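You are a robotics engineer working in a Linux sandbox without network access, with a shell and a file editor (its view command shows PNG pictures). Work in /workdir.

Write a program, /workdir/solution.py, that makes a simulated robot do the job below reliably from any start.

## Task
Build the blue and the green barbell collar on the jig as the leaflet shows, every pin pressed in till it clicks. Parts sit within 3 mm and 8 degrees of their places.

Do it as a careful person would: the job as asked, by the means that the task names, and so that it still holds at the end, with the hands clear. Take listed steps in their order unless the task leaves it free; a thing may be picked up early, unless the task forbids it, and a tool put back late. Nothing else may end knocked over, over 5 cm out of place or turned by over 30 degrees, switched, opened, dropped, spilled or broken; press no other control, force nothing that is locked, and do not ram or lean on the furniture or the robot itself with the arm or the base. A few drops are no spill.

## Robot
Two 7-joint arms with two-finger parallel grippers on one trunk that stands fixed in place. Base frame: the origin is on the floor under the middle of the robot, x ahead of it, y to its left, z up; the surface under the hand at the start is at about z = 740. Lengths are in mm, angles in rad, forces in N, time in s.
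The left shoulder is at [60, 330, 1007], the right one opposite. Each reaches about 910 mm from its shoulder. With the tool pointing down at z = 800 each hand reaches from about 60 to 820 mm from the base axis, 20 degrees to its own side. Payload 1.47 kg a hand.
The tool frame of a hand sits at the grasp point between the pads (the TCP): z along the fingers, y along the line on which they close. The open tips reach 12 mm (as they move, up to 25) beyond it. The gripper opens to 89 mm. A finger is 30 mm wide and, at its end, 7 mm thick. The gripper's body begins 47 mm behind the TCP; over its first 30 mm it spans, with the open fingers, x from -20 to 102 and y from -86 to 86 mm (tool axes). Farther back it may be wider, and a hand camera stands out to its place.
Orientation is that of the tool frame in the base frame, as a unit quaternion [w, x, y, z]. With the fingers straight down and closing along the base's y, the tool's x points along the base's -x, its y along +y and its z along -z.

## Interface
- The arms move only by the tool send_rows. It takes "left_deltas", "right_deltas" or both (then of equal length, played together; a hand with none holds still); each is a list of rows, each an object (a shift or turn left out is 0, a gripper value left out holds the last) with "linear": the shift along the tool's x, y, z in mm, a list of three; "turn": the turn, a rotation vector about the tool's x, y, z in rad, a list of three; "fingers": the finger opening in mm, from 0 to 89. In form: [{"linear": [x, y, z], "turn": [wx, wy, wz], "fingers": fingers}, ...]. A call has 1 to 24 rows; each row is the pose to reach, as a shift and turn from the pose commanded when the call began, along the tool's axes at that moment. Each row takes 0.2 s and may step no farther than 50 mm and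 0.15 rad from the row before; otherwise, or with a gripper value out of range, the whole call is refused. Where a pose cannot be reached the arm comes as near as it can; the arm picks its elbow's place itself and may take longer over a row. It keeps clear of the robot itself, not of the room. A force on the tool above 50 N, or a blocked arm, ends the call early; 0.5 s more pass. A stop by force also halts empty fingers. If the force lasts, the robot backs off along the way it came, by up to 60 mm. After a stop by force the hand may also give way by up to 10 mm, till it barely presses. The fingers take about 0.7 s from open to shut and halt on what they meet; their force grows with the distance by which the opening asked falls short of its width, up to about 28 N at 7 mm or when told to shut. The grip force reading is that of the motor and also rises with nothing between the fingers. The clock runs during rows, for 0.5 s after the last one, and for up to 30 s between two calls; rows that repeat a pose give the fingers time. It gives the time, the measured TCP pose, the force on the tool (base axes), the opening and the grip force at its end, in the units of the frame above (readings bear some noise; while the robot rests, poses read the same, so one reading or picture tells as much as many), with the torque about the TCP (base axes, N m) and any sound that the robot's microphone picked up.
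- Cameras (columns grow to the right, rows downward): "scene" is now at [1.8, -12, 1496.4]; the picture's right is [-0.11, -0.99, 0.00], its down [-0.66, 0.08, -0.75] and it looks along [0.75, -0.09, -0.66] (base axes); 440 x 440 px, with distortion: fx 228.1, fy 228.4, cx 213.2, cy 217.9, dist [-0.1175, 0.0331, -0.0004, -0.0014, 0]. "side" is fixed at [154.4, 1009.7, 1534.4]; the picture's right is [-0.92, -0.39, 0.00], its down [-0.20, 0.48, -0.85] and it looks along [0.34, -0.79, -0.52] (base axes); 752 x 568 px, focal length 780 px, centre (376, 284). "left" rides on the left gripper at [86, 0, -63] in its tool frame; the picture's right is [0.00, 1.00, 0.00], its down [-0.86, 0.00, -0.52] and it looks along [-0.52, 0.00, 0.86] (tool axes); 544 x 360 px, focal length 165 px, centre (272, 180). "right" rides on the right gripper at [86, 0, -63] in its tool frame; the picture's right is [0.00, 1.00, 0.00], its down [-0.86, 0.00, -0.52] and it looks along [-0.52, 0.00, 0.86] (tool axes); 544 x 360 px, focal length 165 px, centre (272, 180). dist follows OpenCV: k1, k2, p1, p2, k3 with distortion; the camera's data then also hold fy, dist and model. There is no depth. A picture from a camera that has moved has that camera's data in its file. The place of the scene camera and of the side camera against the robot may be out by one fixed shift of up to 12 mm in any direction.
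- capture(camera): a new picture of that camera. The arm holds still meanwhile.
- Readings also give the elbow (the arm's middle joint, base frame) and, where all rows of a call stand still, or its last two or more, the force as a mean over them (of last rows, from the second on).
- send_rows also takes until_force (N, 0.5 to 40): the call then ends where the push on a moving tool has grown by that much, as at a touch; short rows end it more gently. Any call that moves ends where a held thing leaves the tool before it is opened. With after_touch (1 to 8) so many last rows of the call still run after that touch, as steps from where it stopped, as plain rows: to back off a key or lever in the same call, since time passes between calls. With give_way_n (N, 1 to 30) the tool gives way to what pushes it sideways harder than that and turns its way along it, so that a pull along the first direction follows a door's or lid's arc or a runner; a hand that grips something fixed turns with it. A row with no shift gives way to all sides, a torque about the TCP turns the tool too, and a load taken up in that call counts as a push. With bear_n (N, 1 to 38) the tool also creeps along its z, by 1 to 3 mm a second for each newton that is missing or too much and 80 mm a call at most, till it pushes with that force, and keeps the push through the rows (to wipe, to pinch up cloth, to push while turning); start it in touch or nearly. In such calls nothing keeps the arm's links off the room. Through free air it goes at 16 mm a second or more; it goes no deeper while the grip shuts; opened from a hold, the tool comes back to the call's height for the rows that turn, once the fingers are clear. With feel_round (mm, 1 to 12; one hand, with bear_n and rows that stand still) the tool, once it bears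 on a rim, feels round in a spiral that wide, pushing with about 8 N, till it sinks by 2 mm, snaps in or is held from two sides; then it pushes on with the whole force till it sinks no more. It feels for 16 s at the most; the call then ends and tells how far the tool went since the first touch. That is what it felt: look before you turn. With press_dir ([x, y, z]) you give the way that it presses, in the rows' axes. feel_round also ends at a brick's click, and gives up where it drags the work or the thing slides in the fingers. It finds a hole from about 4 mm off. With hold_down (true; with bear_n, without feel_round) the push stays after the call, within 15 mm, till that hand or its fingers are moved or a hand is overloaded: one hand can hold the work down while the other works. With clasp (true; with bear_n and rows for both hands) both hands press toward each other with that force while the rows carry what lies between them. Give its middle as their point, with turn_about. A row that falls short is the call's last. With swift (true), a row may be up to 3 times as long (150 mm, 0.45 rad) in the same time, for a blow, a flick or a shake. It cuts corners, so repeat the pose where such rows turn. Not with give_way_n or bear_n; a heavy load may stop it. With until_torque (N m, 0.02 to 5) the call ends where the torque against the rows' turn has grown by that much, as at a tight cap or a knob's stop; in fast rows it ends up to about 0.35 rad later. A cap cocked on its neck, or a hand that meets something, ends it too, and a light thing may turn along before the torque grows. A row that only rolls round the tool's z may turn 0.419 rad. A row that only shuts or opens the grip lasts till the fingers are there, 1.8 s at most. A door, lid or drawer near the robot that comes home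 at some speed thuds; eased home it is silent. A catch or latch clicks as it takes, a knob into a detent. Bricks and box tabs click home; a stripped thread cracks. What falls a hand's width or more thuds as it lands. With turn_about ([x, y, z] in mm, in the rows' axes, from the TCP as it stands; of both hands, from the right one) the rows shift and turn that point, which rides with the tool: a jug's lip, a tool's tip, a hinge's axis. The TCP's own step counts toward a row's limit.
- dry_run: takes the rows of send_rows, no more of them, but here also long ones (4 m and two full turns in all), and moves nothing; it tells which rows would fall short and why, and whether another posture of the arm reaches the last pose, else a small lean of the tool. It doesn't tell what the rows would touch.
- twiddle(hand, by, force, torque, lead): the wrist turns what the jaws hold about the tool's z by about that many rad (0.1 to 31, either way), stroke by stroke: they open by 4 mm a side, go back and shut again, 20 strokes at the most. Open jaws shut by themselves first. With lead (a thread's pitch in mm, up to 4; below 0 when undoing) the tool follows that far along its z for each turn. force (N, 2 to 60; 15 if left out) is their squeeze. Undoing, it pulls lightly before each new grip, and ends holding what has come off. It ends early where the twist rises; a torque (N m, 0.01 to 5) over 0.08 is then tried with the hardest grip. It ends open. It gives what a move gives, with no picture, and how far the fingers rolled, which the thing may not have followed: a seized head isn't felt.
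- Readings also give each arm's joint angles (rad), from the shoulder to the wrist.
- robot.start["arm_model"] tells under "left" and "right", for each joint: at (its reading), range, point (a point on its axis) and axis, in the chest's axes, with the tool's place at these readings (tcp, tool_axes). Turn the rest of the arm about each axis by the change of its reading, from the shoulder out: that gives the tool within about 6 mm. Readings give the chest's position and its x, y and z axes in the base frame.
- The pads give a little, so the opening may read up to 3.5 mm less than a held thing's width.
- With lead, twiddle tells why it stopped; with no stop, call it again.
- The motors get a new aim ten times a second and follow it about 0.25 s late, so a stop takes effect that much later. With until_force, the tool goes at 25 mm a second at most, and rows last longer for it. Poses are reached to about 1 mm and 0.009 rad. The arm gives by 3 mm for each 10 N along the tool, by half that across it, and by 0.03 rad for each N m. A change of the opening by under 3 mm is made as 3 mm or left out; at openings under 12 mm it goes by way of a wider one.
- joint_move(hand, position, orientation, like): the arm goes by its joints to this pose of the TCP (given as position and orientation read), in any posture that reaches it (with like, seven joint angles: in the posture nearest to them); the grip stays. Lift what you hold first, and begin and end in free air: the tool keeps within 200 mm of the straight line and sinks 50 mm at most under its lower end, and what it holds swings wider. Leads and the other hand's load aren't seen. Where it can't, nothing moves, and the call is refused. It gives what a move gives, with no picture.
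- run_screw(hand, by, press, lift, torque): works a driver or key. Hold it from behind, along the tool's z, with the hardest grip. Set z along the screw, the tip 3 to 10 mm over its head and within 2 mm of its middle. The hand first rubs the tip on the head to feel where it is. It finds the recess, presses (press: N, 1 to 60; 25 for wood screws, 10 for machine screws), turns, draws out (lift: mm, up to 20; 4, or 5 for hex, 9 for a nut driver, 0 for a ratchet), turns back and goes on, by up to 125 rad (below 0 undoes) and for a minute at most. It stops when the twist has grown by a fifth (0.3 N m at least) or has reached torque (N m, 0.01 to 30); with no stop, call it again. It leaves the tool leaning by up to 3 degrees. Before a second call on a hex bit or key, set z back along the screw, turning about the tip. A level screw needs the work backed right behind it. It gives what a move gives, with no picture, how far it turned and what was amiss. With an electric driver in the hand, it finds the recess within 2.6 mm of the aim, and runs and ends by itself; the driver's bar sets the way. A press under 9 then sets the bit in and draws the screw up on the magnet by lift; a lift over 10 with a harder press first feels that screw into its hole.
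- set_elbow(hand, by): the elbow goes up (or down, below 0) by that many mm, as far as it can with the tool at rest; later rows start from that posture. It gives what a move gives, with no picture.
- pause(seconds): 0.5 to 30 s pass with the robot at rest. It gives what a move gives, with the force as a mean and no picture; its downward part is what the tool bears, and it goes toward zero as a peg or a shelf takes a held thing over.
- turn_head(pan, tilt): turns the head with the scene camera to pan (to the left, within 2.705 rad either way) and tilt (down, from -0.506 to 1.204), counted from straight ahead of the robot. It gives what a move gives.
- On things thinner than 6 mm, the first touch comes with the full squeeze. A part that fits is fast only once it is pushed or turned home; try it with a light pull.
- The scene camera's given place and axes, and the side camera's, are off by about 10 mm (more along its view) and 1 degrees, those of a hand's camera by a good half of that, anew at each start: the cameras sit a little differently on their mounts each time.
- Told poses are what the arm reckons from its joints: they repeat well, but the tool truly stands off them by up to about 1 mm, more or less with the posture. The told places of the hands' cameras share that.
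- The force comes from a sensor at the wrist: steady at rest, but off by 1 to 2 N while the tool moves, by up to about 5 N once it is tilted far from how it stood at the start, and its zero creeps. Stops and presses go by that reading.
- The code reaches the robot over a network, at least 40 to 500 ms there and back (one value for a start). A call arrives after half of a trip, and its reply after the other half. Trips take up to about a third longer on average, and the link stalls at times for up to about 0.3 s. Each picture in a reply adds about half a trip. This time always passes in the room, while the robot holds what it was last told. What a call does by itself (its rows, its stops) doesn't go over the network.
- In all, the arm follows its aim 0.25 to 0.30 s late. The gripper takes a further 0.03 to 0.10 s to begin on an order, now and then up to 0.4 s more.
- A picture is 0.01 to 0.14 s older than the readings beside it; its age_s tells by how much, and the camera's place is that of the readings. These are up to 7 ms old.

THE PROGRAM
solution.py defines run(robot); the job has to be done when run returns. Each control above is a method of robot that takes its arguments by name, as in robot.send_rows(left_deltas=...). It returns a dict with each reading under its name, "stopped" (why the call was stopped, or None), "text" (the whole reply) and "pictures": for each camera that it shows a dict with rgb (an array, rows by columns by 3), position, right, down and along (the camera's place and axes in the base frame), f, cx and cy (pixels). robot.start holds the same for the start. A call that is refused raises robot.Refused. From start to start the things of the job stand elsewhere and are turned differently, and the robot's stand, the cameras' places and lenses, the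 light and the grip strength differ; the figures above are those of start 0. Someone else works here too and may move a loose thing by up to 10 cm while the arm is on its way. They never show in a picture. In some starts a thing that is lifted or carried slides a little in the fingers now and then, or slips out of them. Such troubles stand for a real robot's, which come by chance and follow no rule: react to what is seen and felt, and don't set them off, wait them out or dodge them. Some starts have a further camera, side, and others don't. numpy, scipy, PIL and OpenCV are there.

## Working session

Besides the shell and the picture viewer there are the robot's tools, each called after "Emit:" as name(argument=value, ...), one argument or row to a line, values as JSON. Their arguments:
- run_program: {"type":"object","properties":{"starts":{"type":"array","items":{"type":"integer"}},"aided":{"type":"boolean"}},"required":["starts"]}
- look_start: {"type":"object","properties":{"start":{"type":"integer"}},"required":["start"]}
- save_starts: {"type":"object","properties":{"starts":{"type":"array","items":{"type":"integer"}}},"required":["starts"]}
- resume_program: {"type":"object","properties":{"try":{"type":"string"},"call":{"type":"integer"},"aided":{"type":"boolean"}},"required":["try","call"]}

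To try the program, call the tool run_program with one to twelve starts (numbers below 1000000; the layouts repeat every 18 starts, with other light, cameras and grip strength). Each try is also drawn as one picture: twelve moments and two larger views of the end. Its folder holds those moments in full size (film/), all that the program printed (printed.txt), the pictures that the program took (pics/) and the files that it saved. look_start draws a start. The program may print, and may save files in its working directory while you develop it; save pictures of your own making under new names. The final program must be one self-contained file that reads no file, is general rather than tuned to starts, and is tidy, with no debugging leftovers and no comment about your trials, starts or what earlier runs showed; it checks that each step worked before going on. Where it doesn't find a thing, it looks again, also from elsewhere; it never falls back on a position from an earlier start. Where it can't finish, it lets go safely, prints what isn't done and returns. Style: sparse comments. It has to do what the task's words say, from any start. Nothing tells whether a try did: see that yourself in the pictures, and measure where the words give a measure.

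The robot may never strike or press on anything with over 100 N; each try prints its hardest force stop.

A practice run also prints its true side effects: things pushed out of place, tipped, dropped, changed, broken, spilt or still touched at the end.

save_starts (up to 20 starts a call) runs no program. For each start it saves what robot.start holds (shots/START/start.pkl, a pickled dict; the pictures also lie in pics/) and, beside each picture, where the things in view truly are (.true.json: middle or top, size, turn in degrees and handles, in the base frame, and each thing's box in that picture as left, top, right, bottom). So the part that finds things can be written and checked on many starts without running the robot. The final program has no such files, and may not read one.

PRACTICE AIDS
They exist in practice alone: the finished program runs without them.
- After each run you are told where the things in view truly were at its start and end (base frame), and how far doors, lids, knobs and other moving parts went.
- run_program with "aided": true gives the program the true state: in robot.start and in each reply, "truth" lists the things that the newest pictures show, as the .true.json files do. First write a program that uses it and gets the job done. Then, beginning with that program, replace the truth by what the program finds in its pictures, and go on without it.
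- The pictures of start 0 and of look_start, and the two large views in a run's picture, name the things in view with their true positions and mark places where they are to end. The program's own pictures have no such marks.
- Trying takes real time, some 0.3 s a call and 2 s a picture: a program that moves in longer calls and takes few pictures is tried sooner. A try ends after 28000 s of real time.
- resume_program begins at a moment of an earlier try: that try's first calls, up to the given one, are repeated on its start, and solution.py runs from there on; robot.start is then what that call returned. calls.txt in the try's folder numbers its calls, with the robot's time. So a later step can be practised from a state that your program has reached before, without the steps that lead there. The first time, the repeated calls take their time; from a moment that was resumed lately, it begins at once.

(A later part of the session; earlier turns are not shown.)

```bash
cd /workdir && cat src/a_geo.py src/b_shapes.py
```

```text
"""Builds the blue and the green barbell collar on the jig, in the leaflet's order.

Lengths are in mm, angles in rad unless called degrees, poses are 4 x 4 matrices in the base frame.
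"""
import itertools
from collections import namedtuple

import cv2
import numpy as np
from scipy.spatial import ConvexHull
from scipy.spatial.transform import Rotation

X, Y, Z = np.eye(3)
inv, norm, rad = np.linalg.inv, np.linalg.norm, np.radians


class Setback(Exception):
    """A step did not work out, but may be tried again."""


class Deadlock(Exception):
    """The job cannot go on."""


# ---------------------------------------------------------------- poses

def frame(axes, place):
    pose = np.eye(4)
    pose[:3, :3], pose[:3, 3] = axes, place
    return pose


def shift(place):
    return frame(np.eye(3), place)


def turn(vector):
    return frame(cv2.Rodrigues(np.array(vector, float))[0], 0)


def flat(x, y, z, yaw):
    return shift((x, y, z)) @ turn(yaw * Z)


def about(point, motion):
    """Shifts by motion[:3] and turns by motion[3:] about the point."""
    return shift(point + motion[:3]) @ turn(motion[3:]) @ shift(-point)


def turn_of(pose):
    return Rotation.from_matrix(pose[:3, :3]).as_rotvec()


def moved(pose, points):
    return points @ pose[:3, :3].T + pose[:3, 3]


def unit(vectors):
    return vectors / (norm(vectors, axis=-1, keepdims=True) + 1e-9)


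def wrap(angle):
    return (angle + np.pi) % (2 * np.pi) - np.pi


def swing(start, end):
    """The least turn that takes one direction to another."""
    axis = np.cross(start, end)
    if norm(axis) < 1e-6:
        axis = 1e-9 * X
    return axis / norm(axis) * np.arctan2(norm(axis), start @ end)


def lattice(*spans):
    return np.stack(np.meshgrid(*spans, indexing='ij'), -1).reshape(-1, len(spans)).astype(float)


def round_kernel(radius):
    return cv2.getStructuringElement(cv2.MORPH_ELLIPSE, (2 * radius + 1, 2 * radius + 1))


DOWN = turn(np.pi * Y)


# ---------------------------------------------------------------- shapes

def polar(radius, degrees):
    return radius * np.stack([np.cos(rad(degrees)), np.sin(rad(degrees))], -1)


def bearing(vector):
    return np.degrees(np.arctan2(vector[1], vector[0]))


def arc(centre, radius, start, end, count):
    return centre + polar(radius, np.linspace(start, end, count))


def disc(centre, radius):
    return arc(centre, radius, 0, 360, 49 if radius > 15 else 25)[:-1]


def box(x0, x1, y0, y1):
    return np.array([(x0, y0), (x1, y0), (x1, y1), (x0, y1)], float)


def spun(outline, degrees):
    return np.array(outline, float) @ turn(rad(degrees) * Z)[:2, :2].T


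def capsule(start, end, radius):
    way = bearing(np.subtract(end, start))
    return np.vstack([arc(end, radius, way - 90, way + 90, 9), arc(start, radius, way + 90, way + 270, 9)])


def prism(outline, low, high, top=None):
    """The lower and the upper rim of an upright prism or frustum, anticlockwise."""
    way = 1 if cv2.contourArea(np.float32(outline), True) > 0 else -1
    return tuple(np.c_[rim[::way], np.full(len(rim), z)]
                 for rim, z in ((outline, low), (outline if top is None else top, high)))


class Solid:
    """A shape made of prisms, with marks (outlines of holes) on their upper faces."""
    CELL = 0.3

    def __init__(self, prisms, marks=(), step=1.5, grain=1.2):
        corners = np.vstack([rim for rims in prisms for rim in rims])
        self.low, self.high = corners.min(0), corners.max(0)
        self.levels = np.unique(corners[:, 2])
        width, depth = ((self.high - self.low)[:2] / self.CELL).astype(int) + 5
        self.slabs = np.zeros((len(self.levels) + 1, depth, width), np.uint8)
        for rims in prisms:
            slim = min(rims, key=lambda rim: np.ptp(rim[:, 0]))
            outline = np.int32(np.round(((slim - self.low)[:, :2] / self.CELL + 2) * 16))
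            for k in np.nonzero((self.levels > rims[0][0, 2]) & (self.levels <= rims[1][0, 2]))[0]:
                cv2.fillPoly(self.slabs[k], [outline], 1, shift=4)
        cells = lattice(*[np.linspace(a + .1, b - .1, int((b - a) / grain) + 2) for a, b in zip(self.low, self.high)])
        cells = cells[self.holds(cells)]
        buried = np.all([self.holds(cells + way * grain) for way in (X, Y, Z, -X, -Y, -Z)], 0)
        self.middle, self.skin = cells.mean(0), cells[~buried]
        self.radius = norm(corners - self.middle, axis=1).max()
        self.hull = corners[ConvexHull(corners).vertices]
        edges = [edge for rims in prisms for edge in self.prism_edges(*rims, step)]
        for outline, z in marks:
            points, runs, _ = self.along_rim(prism(outline, z, z)[0], step)
            edges.append((points, runs, 0 * runs + Z, 0 * runs + Z, np.ones(len(runs), bool)))
        self.points, self.runs, self.face_a, self.face_b, self.sharp = map(np.concatenate, zip(*edges))

    def holds(self, points):
        cell = np.rint((points[..., :2] - self.low[:2]) / self.CELL + 2).astype(int)
        return self.slabs[np.searchsorted(self.levels, points[..., 2]), cell[..., 1].clip(0, self.slabs.shape[1] - 1),
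                          cell[..., 0].clip(0, self.slabs.shape[2] - 1)] > 0

    @staticmethod
    def along_rim(rim, step):
        sides = np.roll(rim, -1, 0) - rim
        ends = np.r_[0, np.cumsum(norm(sides, axis=1))]
        count = max(12, int(ends[-1] / step))
        way = (np.arange(count) + .5) / count * ends[-1]
        side = np.searchsorted(ends, way) - 1
        runs = unit(sides[side])
        return rim[side] + runs * (way - ends[side])[:, None], runs, side

    def prism_edges(self, low, top, step):
        """Points on the exposed convex edges, each with its direction, its two faces' normals and its sharpness."""
        sides = unit(np.roll(low, -1, 0) - low)
        faces = unit(np.cross(sides, top - low))
        for rim, up in ((low, -Z), (top, Z)):
            points, runs, side = self.along_rim(rim, step)
            aside = .7 * (np.cross(runs, Z) - up)
            free = ~self.holds(points + aside) & ~self.holds(points - aside)
            yield points[free], runs[free], faces[side][free], 0 * runs[free] + up, free[free]
        count = int((top - low)[0, 2] / step)
        corner = np.repeat(np.nonzero(np.cross(np.roll(sides, 1, 0), sides)[:, 2] > 0)[0], count)
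        share = (np.arange(len(corner)) % max(count, 1) + .5) / max(count, 1)
        runs, before, after = (top - low)[corner], faces[corner - 1], faces[corner]
        points = low[corner] + runs * share[:, None]
        free = ~self.holds(points + .7 * before) & ~self.holds(points + .7 * after)
        yield points[free], unit(runs[free]), before[free], after[free], np.sum(before * after, 1)[free] < .6

    def rests(self):
        """The ways in which it can lie on the level 0, the usual one first."""
        planes, poses = ConvexHull(self.hull).equations, []
        heights = -planes[:, 3] - planes[:, :3] @ self.middle
        for k in np.argsort(heights + 99 * (planes[:, 2] > -.99)):
            down = planes[k, :3]
            foot = self.middle + down * heights[k]
            if (planes[:, :3] @ foot + planes[:, 3]).max() < .02 and all(pose[2, :3] @ down > -.93 for pose in poses):
                poses.append(shift(-planes[k, 3] * Z) @ turn(swing(down, -Z)))
        return poses

    def edges_from(self, eye):
        """Creases and outlines that face the eye, and points just clear of them."""
        front_a, front_b = (np.sum(face * (eye - self.points), 1) > 0 for face in (self.face_a, self.face_b))
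        keep = (front_a != front_b) | (self.sharp & front_a)
        points = self.points[keep]
        return points, self.runs[keep], points + .7 * unit(self.face_a[keep] + self.face_b[keep])


# Collar parts share one frame: its origin is the foot of the jig's boss, x points right and y away.
BORE, RIM, HALF, TOP = 29.05, 38.86, 19.5, 39.5
KNUCKLES = polar(41.93, np.array([150, 30]))
POST, EYE = np.array([-16.75, -46]), np.array([16.75, -46])
HANDLE = np.array([(-26.3, -44.4), (-35.8, -37.4), (-47.25, -23.35), (-56.5, -16.25)])
SLOTS = {'hinge jaw': 90, 'catch jaw': 206.8, 'lever jaw': 333.2}
BOSS_TOP, PLATE, PITCH = 20.7, 8.2, 46
PIN_LENGTH, HEAD, PAD_HEIGHT = 42, 9, 40


def jaw_wall(start, end, slot, cuts=()):
    """Outline of a jaw's wall between two bearings, cut back around the given knuckles."""
    rays = arc(0, 1, start, end, 100)
    outer = np.full(len(rays), RIM)
    for knuckle in cuts:
        depth = (rays @ knuckle) ** 2 - knuckle @ knuckle + 9.3 ** 2
        outer = np.where(depth > 0, np.minimum(outer, rays @ knuckle - np.sqrt(abs(depth))), outer)
    groove = [(10.56, 27.06), (10.56, 29.07), (4.82, 29.07), (6.62, 33.98)]
    groove = spun([(-x, y) for x, y in groove] + groove[::-1], slot - 90)
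    return np.vstack([rays * outer[:, None], arc(0, BORE, end, slot + 21.3, 14)[:-1], groove,
                      arc(0, BORE, slot - 21.3, start, 14)[1:]])


def hinge_jaw():
    walls = [prism(jaw_wall(31.2, 148.8, 90), 0, HALF), prism(jaw_wall(31.2, 148.8, 90, KNUCKLES), HALF, TOP)]
    return Solid(walls + [prism(disc(k, 8.4), 0, HALF) for k in KNUCKLES], [(disc(k, 3.1), HALF) for k in KNUCKLES])


def side_jaw(with_post):
    mirror = np.array([1 if with_post else -1, 1])
    lug = np.vstack([arc(POST, 8.4, 160.3, 340.3, 13), POST + spun([(-14, 8.9), (-14, -8.9)], 250.3)])
    span = (151.2, 264.8, SLOTS['catch jaw'])
    prisms = [prism(jaw_wall(*span, KNUCKLES[:1]) * mirror, 0, 20.4), prism(jaw_wall(*span) * mirror, 20.4, TOP),
              prism(disc(KNUCKLES[0] * mirror, 8.4), 20.4, TOP), prism(lug * mirror, 0, 19.3)]
    marks = [(disc(KNUCKLES[0] * mirror, 3.1), TOP)]
    if with_post:
        prisms += [prism(disc(POST, 4.05), 19.3, 35.9), prism(disc(POST, 4.05), 35.9, 37.7, disc(POST, 2.6))]
    else:
        marks.append((disc(EYE, 3.1), 19.3))
    return Solid(prisms, marks)


def locking_lever():
    notch = np.vstack([arc(POST, 9.5, 118, 422, 30), arc(POST, 4.45, 0, -180, 12)])
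    bars = [capsule(EYE, (-8, -49.7), 4.57)] + [capsule(a, b, 4.56) for a, b in zip(HANDLE, HANDLE[1:])]
    return Solid([prism(outline, 0, HALF) for outline in [disc(EYE, 8.5), notch] + bars], [(disc(EYE, 3.05), HALF)])


def hinge_pin():
    """The origin lies under the head."""
    tip = HEAD - PIN_LENGTH
    return Solid([prism(disc(0, 5.9), 0, HEAD), prism(disc(0, 2.85), tip + 4, 0),
                  prism(disc(0, 1.4), tip, tip + 4, disc(0, 2.85))], step=1.0, grain=0.8)


def rubber_pad():
    """The origin lies at the foot of the plate's back, y points to the dovetail."""
    prisms = []
    for full, slim in ((box(-10, 10, -3, 0), box(-7.8, 7.8, -3, 0)),
                       (np.array([(-4.3, 0), (4.3, 0), (6, 5), (-6, 5)]),
                        np.array([(-2.6, 0), (2.6, 0), (4, 4.5), (-4, 4.5)]))):
        prisms += [prism(slim, 0, 2.2, full), prism(full, 2.2, 37.8), prism(full, 37.8, PAD_HEIGHT, slim)]
    return Solid(prisms, step=1.2, grain=0.9)


def jig_plate():
    prisms = [prism(box(-140, 140, -78, 62), -PLATE, 0)]
    for boss in ((-70, 0), (70, 0)):
        prisms += [prism(disc(boss, 25.05), 0, 18.5), prism(disc(boss, 25.05), 18.5, BOSS_TOP, disc(boss, 23.1))]
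    return Solid(prisms, [(disc(screw, 3.55), 1.7) for screw in lattice((-131, 131), (-69, 53))], 3, 2)


def pad_rack():
    holes = [(disc(((k - 2.5) * PITCH, 48.2), 3.6), 34.3) for k in range(6)]
    return Solid([prism(box(-138, 138, -13.7, 34.3), 0, 15.3), prism(box(-138, 138, 34.3, 62.1), 0, 34.3)], holes, 3, 2)


def leaflet_board(height):
    """The leaflet up to that height, with the frames printed in its lowest row."""
    frames = [box(-203, 0, 10, 97), box(0, 203, 10, 97), box(32, 170, 14, 82)]
    return Solid([prism(box(-212, 212, 3, height), -3, 0)], [(outline, 0) for outline in frames], 6, 3)


SOLIDS = {'jig': jig_plate(), 'rack': pad_rack(), 'leaflet': leaflet_board(308), 'leaflet row': leaflet_board(97),
          'hinge jaw': hinge_jaw(), 'catch jaw': side_jaw(True), 'lever jaw': side_jaw(False),
          'lever': locking_lever(), 'pin': hinge_pin(), 'pad': rubber_pad()}


class Thing:
    def __init__(self, kind, colour, pose):
        self.kind, self.colour, self.pose = kind, colour, pose
        self.solid = SOLIDS[kind]

    @property
    def middle(self):
        return moved(self.pose, self.solid.middle)
```

```bash
cd /workdir && cat src/c_vision.py
```

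```text
# ---------------------------------------------------------------- pictures

CAMERA = frame(np.array([(0, 1, 0), (-.85586, 0, -.51721), (-.51721, 0, .85586)]).T, (86.15, 0, -62.7))
FINGER_PROFILE = ([(-.6, 1), (8.5, 1), (8.5, -19), (-.6, -19)], [(-.6, -17), (15, -17), (19, -41), (-.6, -41)],
                  [(2, -38), (22, -36), (40, -58), (42, -75), (2, -55)])
RAY = np.r_[0:10:.7, 10:130:1.6]


def fingertip(gap):
    """How far the fingertips reach beyond the TCP."""
    return np.sqrt(55 ** 2 - (35.465 - (89 - gap) / 2) ** 2) - 29.84


class View:
    """A picture from a hand camera. 'slip' corrects the place that the arm reckoned."""

    def __init__(self, arm, picture, gap):
        left, _, right = np.linalg.svd(np.array([picture[axis] for axis in ('right', 'down', 'along')]).T)
        self.told = frame(left @ right, picture['position']) @ inv(CAMERA)
        self.arm, self.gap, self.slip = arm, gap, np.zeros(3)
        self.focal, self.centre = picture['f'], np.array([picture['cx'], picture['cy']]) - .5
        self.image = cv2.GaussianBlur(np.float32(picture['rgb']), (0, 0), .6)
        self.size = np.array(self.image.shape[1::-1])
        self.maps, self.masked = {}, (None, None)

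    @property
    def tool(self):
        return shift(self.slip + self.arm.offset) @ self.told

    @property
    def camera(self):
        return self.tool @ self.arm.mount

    def pixels(self, points):
        return self.centre + self.focal * points[..., :2] / np.maximum(points[..., 2:], 1)

    def project(self, points):
        return self.pixels(moved(inv(self.camera), points))

    def shows(self, pixels, border=2):
        return ((pixels > border) & (pixels < self.size - 1 - border)).all(-1)

    def ray_to(self, pixel, level):
        """The point at that height which the pixel shows."""
        camera = self.camera
        ray = camera[:3, :3] @ np.r_[pixel - self.centre, self.focal]
        return camera[:3, 3] + ray * (level - camera[2, 3]) / min(ray[2], -1)

    def sees(self, points, hidden=None):
        """The share of the points that lie in the picture, and neither behind the gripper nor in the hidden part."""
        pixels = self.project(points)
        free = self.gripper_mask() == 0 if hidden is None else (self.gripper_mask() | hidden) == 0
        return free[tuple(np.int32(np.round(pixels[self.shows(pixels), ::-1])).T)].sum() / len(points)

    def cover(self, things, margin):
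        """The pixels that the things take up."""
        mask = np.zeros(self.image.shape[:2], np.uint8)
        for thing in things:
            pixels = self.project(moved(thing.pose, thing.solid.skin))
            mask[tuple(np.int32(np.round(pixels[self.shows(pixels, -.4), ::-1])).T)] = 1
        return cv2.dilate(cv2.morphologyEx(mask, cv2.MORPH_CLOSE, round_kernel(3)), round_kernel(margin))

    def gripper_mask(self):
        if self.masked[0] is self.arm.mount:
            return self.masked[1]
        mask, tip, half = np.zeros(self.image.shape[:2], np.uint8), fingertip(self.gap), self.gap / 2
        blocks = [lattice((-38, 39), (-55, 55), (-53, -75))]
        for side in (-1, 1):
            links = [[(half + y, tip + z) for y, z in outline] for outline in FINGER_PROFILE]
            links.append([(half + 2, tip - 42), (half + 40, tip - 58), (48, -88), (10, -76)])
            blocks += [np.array([(x, side * y, z) for x in (-wide, wide) for y, z in link])
                       for link, wide in zip(links, (17, 17, 20, 21))]
        for block in blocks:
            outline = self.pixels(moved(inv(self.arm.mount), block)).clip(-3000, 3000)
            cv2.fillConvexPoly(mask, cv2.convexHull(np.int32(np.round(outline))), 1)
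        self.masked = self.arm.mount, mask
        return mask

    def trace(self, thing, others, border):
        """The thing's edge points (in its own frame) that the camera can see, their pixels and the normals there."""
        camera = self.camera
        points, runs, clear = thing.solid.edges_from(moved(inv(thing.pose), camera[:3, 3]))
        clear = moved(thing.pose, clear)
        pixels = self.project(moved(thing.pose, points))
        keep = np.nonzero(self.shows(pixels, border))[0]
        covered = self.gripper_mask()[tuple(np.int32(np.round(pixels[keep, ::-1])).T)] > 0
        keep = keep[~covered | (moved(inv(self.tool), clear[keep])[:, 0] > 18)]
        for other in [thing] + [other for other in others if other is not thing]:
            start, towards = clear[keep], unit(camera[:3, 3] - clear[keep])
            along = np.sum((other.middle - start) * towards, 1).clip(0, RAY[-1])
            near = norm(start + towards * along[:, None] - other.middle, axis=1) < other.solid.radius
            rays = start[near, None] + towards[near, None] * RAY[:, None]
            near[near] = other.solid.holds(moved(inv(other.pose), rays)).any(1)
            keep = keep[~near]
        ahead = self.project(moved(thing.pose, points[keep] + .1 * runs[keep]))
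        return points[keep], pixels[keep], unit(ahead - pixels[keep])[:, ::-1] * (1, -1)

    def find_steps(self, pixels, normals, reach):
        """How far along each normal the picture has an edge, and a weight for its contrast."""
        way = np.arange(-reach - 1, reach + 1.01, .5)
        line = pixels[:, None] + normals[:, None] * way[:, None]
        aside = .7 * normals[:, None, ::-1] * (1, -1)
        profile = sum(cv2.remap(self.image, np.float32(line + s * aside), None, cv2.INTER_CUBIC) for s in (-1, 1)) / 2
        slope = norm(profile[:, 2:] - profile[:, :-2], axis=2)
        before, here, after, way = slope[:, :-2], slope[:, 1:-1], slope[:, 2:], way[2:-2]
        score = np.where((here > before) & (here >= after), here ** .6 * np.exp(-(way / reach) ** 2), 0)
        best = np.arange(len(score)), score.argmax(1)
        before, here, after = before[best], here[best], after[best]
        offset = way[best[1]] + .25 * (before - after) / np.minimum(before - 2 * here + after, -1e-6)
        found = (score[best] > 0) & (here > 2)
        return np.where(found, offset, reach), np.where(found, np.minimum(here / 12, 1), 0)

    def material(self, colour):
        """For each pixel, from 0 to 1, how much it looks like that material."""
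        if not self.maps:
            pixels = self.image[self.gripper_mask() == 0][::7]
            light = pixels.mean(1)
            grey = pixels[(np.ptp(pixels, axis=1) < .4 * light) & (light >= np.percentile(light, 60))]
            white = np.median(grey if len(grey) > 100 else pixels, 0) + 1
            red, green, blue = cv2.split(np.float32(self.image / white))

            def over(a, b, low, high):
                return (((a - b) / (a + b + .06) - low) / (high - low)).clip(0, 1)
            self.maps = {'blue': over(blue, red, .12, .26) * over(blue, green, .03, .1),
                         'green': over(green, np.maximum(red, blue), .06, .16),
                         'red': over(red, green, .07, .16) * over(blue - .25 * green, green - .25 * red, -.06, 0),
                         'wood': over(red, blue, .08, .18) * over(green, blue, .02, .07) * over(green, red, -.3, -.22)}
            plain, bright = 1 - sum(self.maps.values()).clip(0, 1), np.maximum(np.maximum(red, green), blue)
            self.maps['black'] = plain * over(1, bright, .3, .42)
            light = np.uint8(self.image.mean(2).clip(0, 255))
            level = np.float32(cv2.medianBlur(light, 27))
            self.maps['steel'] = plain * (cv2.GaussianBlur(abs(light - level), (0, 0), 1) / (level + 30) / .06 - .4).clip(0, 1)
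        return self.maps[colour]

    def ground(self, image, centre, half, cell):
        """Resamples an image onto a level square (rows along x, columns along y); also tells which cells show."""
        steps = np.arange(-int(half / cell), int(half / cell) + 1) * cell
        pixels = self.project(centre + lattice(steps, steps, [0])).reshape(len(steps), -1, 2)
        pixels = np.float32(pixels.clip(-9, 9999))
        known = cv2.remap(1 - self.gripper_mask(), pixels, None, cv2.INTER_NEAREST)
        return cv2.remap(image, pixels, None, cv2.INTER_LINEAR), known


def adjust(put, spread, pairs, scene, reaches):
    """Fits the numbers that put() applies, with their expected spread, so that each (view, thing) pair's
    edges lie on the picture's. Returns the share of edge points that agree, and their count."""
    numbers, prior = np.zeros(len(spread)), np.array(spread, float) ** -2
    share = count = 0
    for reach in reaches:
        put(numbers)
        found = []
        for view, thing in pairs:
            points, pixels, normals = view.trace(thing, scene, reach + 3)
            if len(points) > 3:
                found.append((view, thing, points, pixels, normals) + view.find_steps(pixels, normals, reach))
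        if not found:
            return 0, 0
        offsets, weights = (np.concatenate([item[k] for item in found]) for k in (5, 6))
        slopes = np.zeros((len(offsets), len(numbers)))
        for k, probe in enumerate(np.eye(len(numbers)) * 1e-4):
            put(numbers + probe)
            slopes[:, k] = np.concatenate([np.sum((view.project(moved(thing.pose, points)) - pixels) * normals, 1)
                                           for view, thing, points, pixels, normals, _, _ in found]) / 1e-4
        step = 0 * numbers
        for width in np.array([3, 3, 2, 1, 1, 1]) * max(.3, .15 * reach):
            weighted = slopes.T * weights / (1 + ((offsets - slopes @ step) / width) ** 2)
            step = np.linalg.solve(weighted @ slopes + np.diag(prior), weighted @ offsets - prior * numbers)
        numbers += step
        share, count = np.mean((abs(offsets - slopes @ step) < .7) & (weights > 0)), len(offsets)
    put(numbers)
    return share, count


def fit_pose(thing, views, scene, reaches, spread=(20, 20, 1e-3, 1e-5, 1e-5, .5)):
    """Moves the thing onto its edges in the views; by default it stays level at its height."""
    start, middle = thing.pose, thing.middle

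    def put(motion):
        thing.pose = about(middle, motion) @ start
    return adjust(put, spread, [(view, thing) for view in views], scene, reaches)


def support(thing, views, scene):
    """The share of the thing's visible edge points that lie on a clear edge in the views, and their count."""
    hits = [np.zeros(0)]
    for view in views:
        points, pixels, normals = view.trace(thing, scene, 5)
        if len(points):
            offsets, weights = view.find_steps(pixels, normals, 2)
            hits.append(weights * (abs(offsets) < .8))
    hits = np.concatenate(hits)
    return hits.sum() / max(len(hits), 20), len(hits)


def cast(eye, points, spot, cell):
    """Where the rays from the eye through the points meet the spot's level, in cells from the spot."""
    hits = eye + (points - eye) * ((eye[2] - spot[2]) / np.maximum(eye[2] - points[:, 2], 20))[:, None]
    return (hits - spot)[:, :2] / cell


def scatter(cells, values, size):
    grid = np.zeros((2 * size + 1, 2 * size + 1) + values.shape[1:], np.float32)
    keep = (abs(cells) < size).all(1)
    np.add.at(grid, tuple(np.int32(np.round(cells[keep] + size)).T), values[keep])
    return grid


def doubled(vectors):
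    """Directions with their angle doubled, so that opposite ones agree."""
    x, y = np.moveaxis(unit(vectors), -1, 0)
    return np.stack([x * x - y * y, 2 * x * y], -1)


class OutlineCue:
    """Matches a shape's outline with the patches of one material."""

    def __init__(self, colour):
        self.colour = colour

    def ground(self, view, spot, half, cell):
        likeness, known = view.ground(view.material(self.colour), spot, half, cell)
        return np.float32((2 * likeness - 1) * known)

    def stencil(self, eye, solid, pose, spot, cell, limit):
        cells = cast(eye, moved(pose, solid.skin), spot, cell)
        size = min(limit, int(abs(cells).max()) + 5)
        inside = np.zeros((2 * size + 1, 2 * size + 1), np.uint8)
        inside[tuple(np.int32(np.round(cells.clip(-size, size) + size)).T)] = 1
        inside = cv2.morphologyEx(inside, cv2.MORPH_CLOSE, round_kernel(1))
        around = cv2.dilate(inside, round_kernel(3)) - inside
        return np.float32(inside / inside.sum() - around / max(around.sum(), 1)) / 2


class EdgeCue:
    """Matches the directions of a shape's edges with those in the picture."""

    def ground(self, view, spot, half, cell):
        light, known = view.ground(np.log(view.image.mean(2) + 10), spot, half, cell)
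        slope = np.dstack([cv2.Sobel(light, -1, 0, 1), cv2.Sobel(light, -1, 1, 0)]) / 8
        weight = np.tanh(norm(slope, axis=2) / .03) ** 2 * cv2.erode(known, round_kernel(2))
        return cv2.GaussianBlur(np.float32(doubled(slope) * weight[..., None]), (0, 0), .7)

    def stencil(self, eye, solid, pose, spot, cell, limit):
        points, runs, _ = solid.edges_from(moved(inv(pose), eye))
        cells = cast(eye, moved(pose, points), spot, cell)
        ways = cast(eye, moved(pose, points + .1 * runs), spot, cell) - cells
        return scatter(cells, -doubled(ways) / len(cells), min(limit, int(abs(cells).max()) + 2))


def match(views, cue, solid, stances, centre, leeway, cell=2.0):
    """Slides the solid in each stance over the ground near the centre: (score, pose), the best first."""
    results, grounds = [], {}
    slack, limit = int(leeway / cell), int(2 * solid.radius / cell) + 6
    for stance in stances:
        middle = moved(stance, solid.middle)
        spot = np.r_[centre[:2], round(middle[2])]
        if spot[2] not in grounds:
            grounds[spot[2]] = [cue.ground(view, spot, (slack + limit + .5) * cell, cell) for view in views]
        pose, scores = shift((spot - middle) * (1, 1, 0)) @ stance, 0
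        for view, ground in zip(views, grounds[spot[2]]):
            stencil = cue.stencil(view.camera[:3, 3], solid, pose, spot, cell, limit)
            window = slice(limit - len(stencil) // 2, 2 * slack + limit + len(stencil) // 2 + 1)
            scores = scores + cv2.matchTemplate(ground[window, window], stencil, cv2.TM_CCORR) / len(views)
        best = np.array(np.unravel_index(scores.argmax(), scores.shape))
        results.append((float(scores.max()), shift(np.r_[(best - slack) * cell, 0]) @ pose))
    return sorted(results, key=lambda result: -result[0])
```

```bash
cd /workdir && cat src/d_arm.py src/e_room.py
```

```text
# ---------------------------------------------------------------- arms

def stance_of(pose):
    """Splits a tool pose into its place, its lean from straight down and its yaw."""
    lean = swing(-Z, pose[:3, 2])
    upright = turn(-lean) @ pose @ DOWN
    return np.r_[pose[:3, 3], lean[:2], np.arctan2(upright[1, 0], upright[0, 0])]


def pose_of(stance):
    return shift(stance[:3]) @ turn((stance[3], stance[4], 0)) @ turn(stance[5] * Z) @ DOWN


def steps_between(start, end, stride=45):
    """Stances from after the start to the end, no farther apart than a row may step."""
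    way = end - start
    count = int(max(norm(way[:3]) / stride, (norm(way[3:5]) + abs(way[5])) / .14)) + 1
    return [start + way * k / count for k in range(1, count + 1)]


def row(start, pose):
    step = inv(start) @ pose
    return {'linear': step[:3, 3].tolist(), 'turn': turn_of(step).tolist()}


class Link:
    """The robot and its latest readings."""

    def __init__(self, robot):
        self.robot, self.readings = robot, robot.start

    def call(self, control, **arguments):
        try:
            self.readings = getattr(self.robot, control)(**arguments)
        except self.robot.Refused as refusal:
            raise Setback(f'{control} was refused: {refusal}') from None
        return self.readings

    @property
    def clicked(self):
        return 'click' in self.readings['text'].lower()


class Arm:
    def __init__(self, link, side):
        self.link, self.side, self.sign = link, side, 1 if side == 'left' else -1
        start = link.robot.start
        self.shoulder = (np.array(start['chest position'])
                         + np.array(start['arm_model'][side]['point'][1]) @ np.array(start['chest axes']))
        self.waiting = flat(380, self.sign * 410, 1020, self.sign * rad(80)) @ DOWN
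        self.mount, self.offset, self.bias, self.skews = CAMERA, np.zeros(3), np.zeros(3), []
        self.load, self.held = None, None

    def read(self, name):
        return np.array(self.link.readings[f'{self.side}_{name}'], float)

    @property
    def gap(self):
        return float(self.read('finger_gap'))

    @property
    def pose(self):
        w, x, y, z = self.read('orientation')
        return frame(Rotation.from_quat((x, y, z, w)).as_matrix(), self.read('position') + self.bias + self.offset)

    def wrist(self, pose):
        """Roughly where the sixth joint lies and how far the seventh is turned, with the elbow up."""
        back = pose[:3, 3] - 247 * pose[:3, 2]
        out = unit((back - self.shoulder) * (1, 1, 0))
        line = back - 70 * out - self.shoulder
        slope = np.arctan2(line[2], line @ out) - np.arccos(np.clip((norm(line) ** 2 + 34600) / (702 * norm(line)), -1, 1))
        towards = -out * np.cos(slope + .45) - Z * np.sin(slope + .45)
        towards = unit(towards - pose[:3, 2] * (towards @ pose[:3, 2]))
        roll = np.arctan2(towards @ pose[:3, 1], towards @ pose[:3, 0])
        return back + 76 * towards, wrap(self.sign * roll - np.pi)

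    def stretch(self, pose):
        return norm(self.wrist(pose)[0] - self.shoulder)

    def strain(self, pose):
        """A cost that grows near the ends of the arm's reach and of the wrist's turn."""
        joint, roll = self.wrist(pose)
        stretch = norm(joint - self.shoulder)
        if not 230 < stretch < 643 or abs(roll) > 2.95:
            return np.inf
        return max(0, stretch - 610) / 25 + max(0, 300 - stretch) / 40 + 2 * max(0, abs(roll) - 2.4)

    def wound(self, start, roll, pose):
        """The pose as a stance, with the yaw that keeps the wrist within its turn on the way there."""
        end = stance_of(pose)
        end[5] = start[5] + wrap(end[5] - start[5])
        for share in np.linspace(0, 1, 7):
            roll += wrap(self.wrist(pose_of(start + (end - start) * share))[1] - roll)
        end[5] += self.sign * (wrap(roll) - roll)
        return end

    def stances(self, poses):
        """The present stance and those of the poses."""
        chain, roll = [stance_of(self.pose)], self.read('joint angles')[6]
        for pose in poses:
            chain.append(self.wound(chain[-1], roll, pose))
            roll = self.wrist(pose)[1]
        return chain

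    def run(self, chain, fingers=None, rest=0, stride=45, **options):
        """Moves through a chain of stances. Returns why it was stopped, if it was."""
        poses = [pose_of(step) for a, b in zip(chain, chain[1:]) for step in steps_between(a, b, stride)]
        poses += poses[-1:] * rest
        aim, grip = pose_of(chain[0]), {} if fingers is None else {'fingers': float(np.clip(fingers, 0, 89))}
        while poses:
            batch, poses = poses[:22], poses[22:]
            rows = {f'{self.side}_deltas': [{**row(aim, pose), **grip} for pose in batch]}
            stopped = self.link.call('send_rows', **rows, **options)['stopped']
            if stopped:
                return stopped
            aim = batch[-1]
            if norm(self.pose[:3, 3] - aim[:3, 3]) > 25:
                return 'the arm fell short'
        return None

    def move(self, pose, fingers=None, rest=0, stride=45):
        stopped = self.run(self.stances([pose]), fingers, rest, stride)
        if stopped:
            raise Setback(stopped)

    def settle(self, pose, within=.3):
        """Moves to a pose nearby and corrects what the arm misses it by."""
        for _ in range(4):
            self.move(pose, rest=1, stride=15)
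            miss = inv(pose) @ self.pose
            if norm(miss[:3, 3]) < within and norm(turn_of(miss)) < within / 50:
                return
        if norm(miss[:3, 3]) > 2.5:
            raise Setback('the arm does not reach its pose')

    def feel(self, way, force, stride=5):
        """Shifts the tool till it meets that force. Returns how far it stayed from the end of the way."""
        end = shift(way) @ self.pose
        stopped = self.run(self.stances([end]), stride=stride, until_force=force)
        if stopped and 'as was asked' not in stopped:
            raise Setback(stopped)
        return float((end - self.pose)[:3, 3] @ unit(way))

    def grip(self, opening):
        self.link.call('send_rows', **{f'{self.side}_deltas': [{'fingers': float(np.clip(opening, 0, 89))}] * 2})
        return self.gap

    def unfold(self):
        """Goes to the waiting place by the joints, which leaves the elbow up."""
        x, y, z, w = Rotation.from_matrix(self.waiting[:3, :3]).as_quat()
        self.link.call('joint_move', hand=self.side, position=self.waiting[:3, 3].tolist(), orientation=[w, x, y, z],
                       like=[-.15, -.35, 0, 2.3, 0, 1.2, -1.9])

    def look(self):
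        view = View(self, self.link.robot.capture(camera=self.side)['pictures'][self.side], self.gap)
        self.skews.append(view.told[:3, 3] - self.read('position'))
        self.trust(view)
        return view

    def trust(self, view):
        """Reckons the tool's place from now on as the view does."""
        self.bias = np.median(self.skews, 0) + view.slip


# ---------------------------------------------------------------- room to move

RING = np.c_[np.vstack([(0, 0), polar(1, np.arange(0, 360, 45))]), np.zeros(9)]
BODY = np.vstack([lattice(*[np.linspace(a, b, int((b - a) / 14) + 2) for a, b in block]) for block in (
    ((-38, 38), (-55, 55), (-160, -53)), ((38, 102), (-50, 50), (-95, -47)),
    ((-90, -38), (-35, 35), (-170, -110)), ((-48, 48), (-48, 48), (-290, -160)))])
BODY = BODY[np.unique(np.r_[ConvexHull(BODY).vertices, np.nonzero(BODY[:, 2] > -70)[0], np.arange(0, len(BODY), 3)])]
FINGER = lattice(np.linspace(-16, 16, 11), (0, .5, 1), np.r_[0:20:3, 20:76:7])


def finger_points(gap):
    wide, share, back = FINGER.T
    points = np.c_[wide, gap / 2 + share * np.interp(back, (0, 36, 58, 75), (7, 21.5, 40, 42)), fingertip(gap) - back]
    return np.vstack([points, points * (1, -1, 1)])


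class Relief:
    """The heights of the table and of the things on it, on a 1 mm grid."""
    CORNER, SIZE = np.array([100, -850]), np.array([1100, 1700])

    def __init__(self, ground, things):
        heights = ground.copy()
        for thing in things:
            points = moved(thing.pose, np.vstack([thing.solid.skin, thing.solid.points]))
            np.maximum.at(heights, self.cells(points), np.float32(points[:, 2]))
        self.fine = cv2.morphologyEx(heights, cv2.MORPH_CLOSE, np.ones((5, 5), np.uint8))
        self.coarse = cv2.dilate(self.fine, np.ones((17, 17), np.uint8))

    def cells(self, points):
        cells = np.rint(points[..., :2] - self.CORNER).astype(int).clip(0, self.SIZE - 1)
        return cells[..., 0], cells[..., 1]

    def above(self, points, margin=None):
        """How high the points are above what is under them, or within the margin of that."""
        if margin is None:
            return float((points[:, 2] - self.coarse[self.cells(points)]).min())
        return float((points[:, 2] - self.fine[self.cells(points + margin * RING[:, None])]).min())

    def room(self, pose, gap):
        """How far the fingers keep from things as they come down to the pose; below 0 if the hand does not fit."""
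        fingers, room = moved(pose, finger_points(gap)), -1
        if self.above(moved(pose, BODY)) > 6:
            for margin in (0, 1, 2, 3, 4.5, 6):
                if self.above(fingers, margin) < 0:
                    break
                room = margin
        return room

    def route(self, arm, chain, points, floor):
        """Stances from the first to the last of the chain that keep the points above the floor and clear of things."""
        start, end = chain
        routes = []
        for back in (0, 40, 90, 150, 220):
            ends = [start, end] if back == 0 else [start, start - np.r_[back, np.zeros(5)], end - np.r_[back, np.zeros(5)], end]
            steps = [start] + [step for a, b in zip(ends, ends[1:]) for step in steps_between(a, b, 12)]
            clouds = [moved(pose_of(step), points) for step in steps]
            level = max(step[2] + 10 - min(self.above(cloud), cloud[:, 2].min() - floor) for step, cloud in zip(steps, clouds))
            raised = [np.r_[step[:2], max(step[2], level), step[3:]] for step in ends]
            path = [step for a, b in zip(raised, raised[1:]) for step in steps_between(a, b)]
            stiff = sum(arm.stretch(pose_of(step)) > 646 or arm.stretch(pose_of(step)) < 200 for step in path)
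            routes.append((level + .3 * back + 40 * stiff, back, raised))
            if level < min(start[2], end[2]) + 10 and not stiff:
                break
        return [start] + min(routes)[2] + [end]


def gaze(target, distance, yaw, pitch):
    """A tool pose whose camera has the target in clear view, ahead of the fingers."""
    slant = np.interp(distance, (110, 170), (.08, .35))
    sight = CAMERA[:3, 3] + distance * np.array([-np.sin(slant), 0, np.cos(slant)])
    return shift(target) @ turn(yaw * Z) @ DOWN @ turn(pitch * Y) @ shift(-sight)
```

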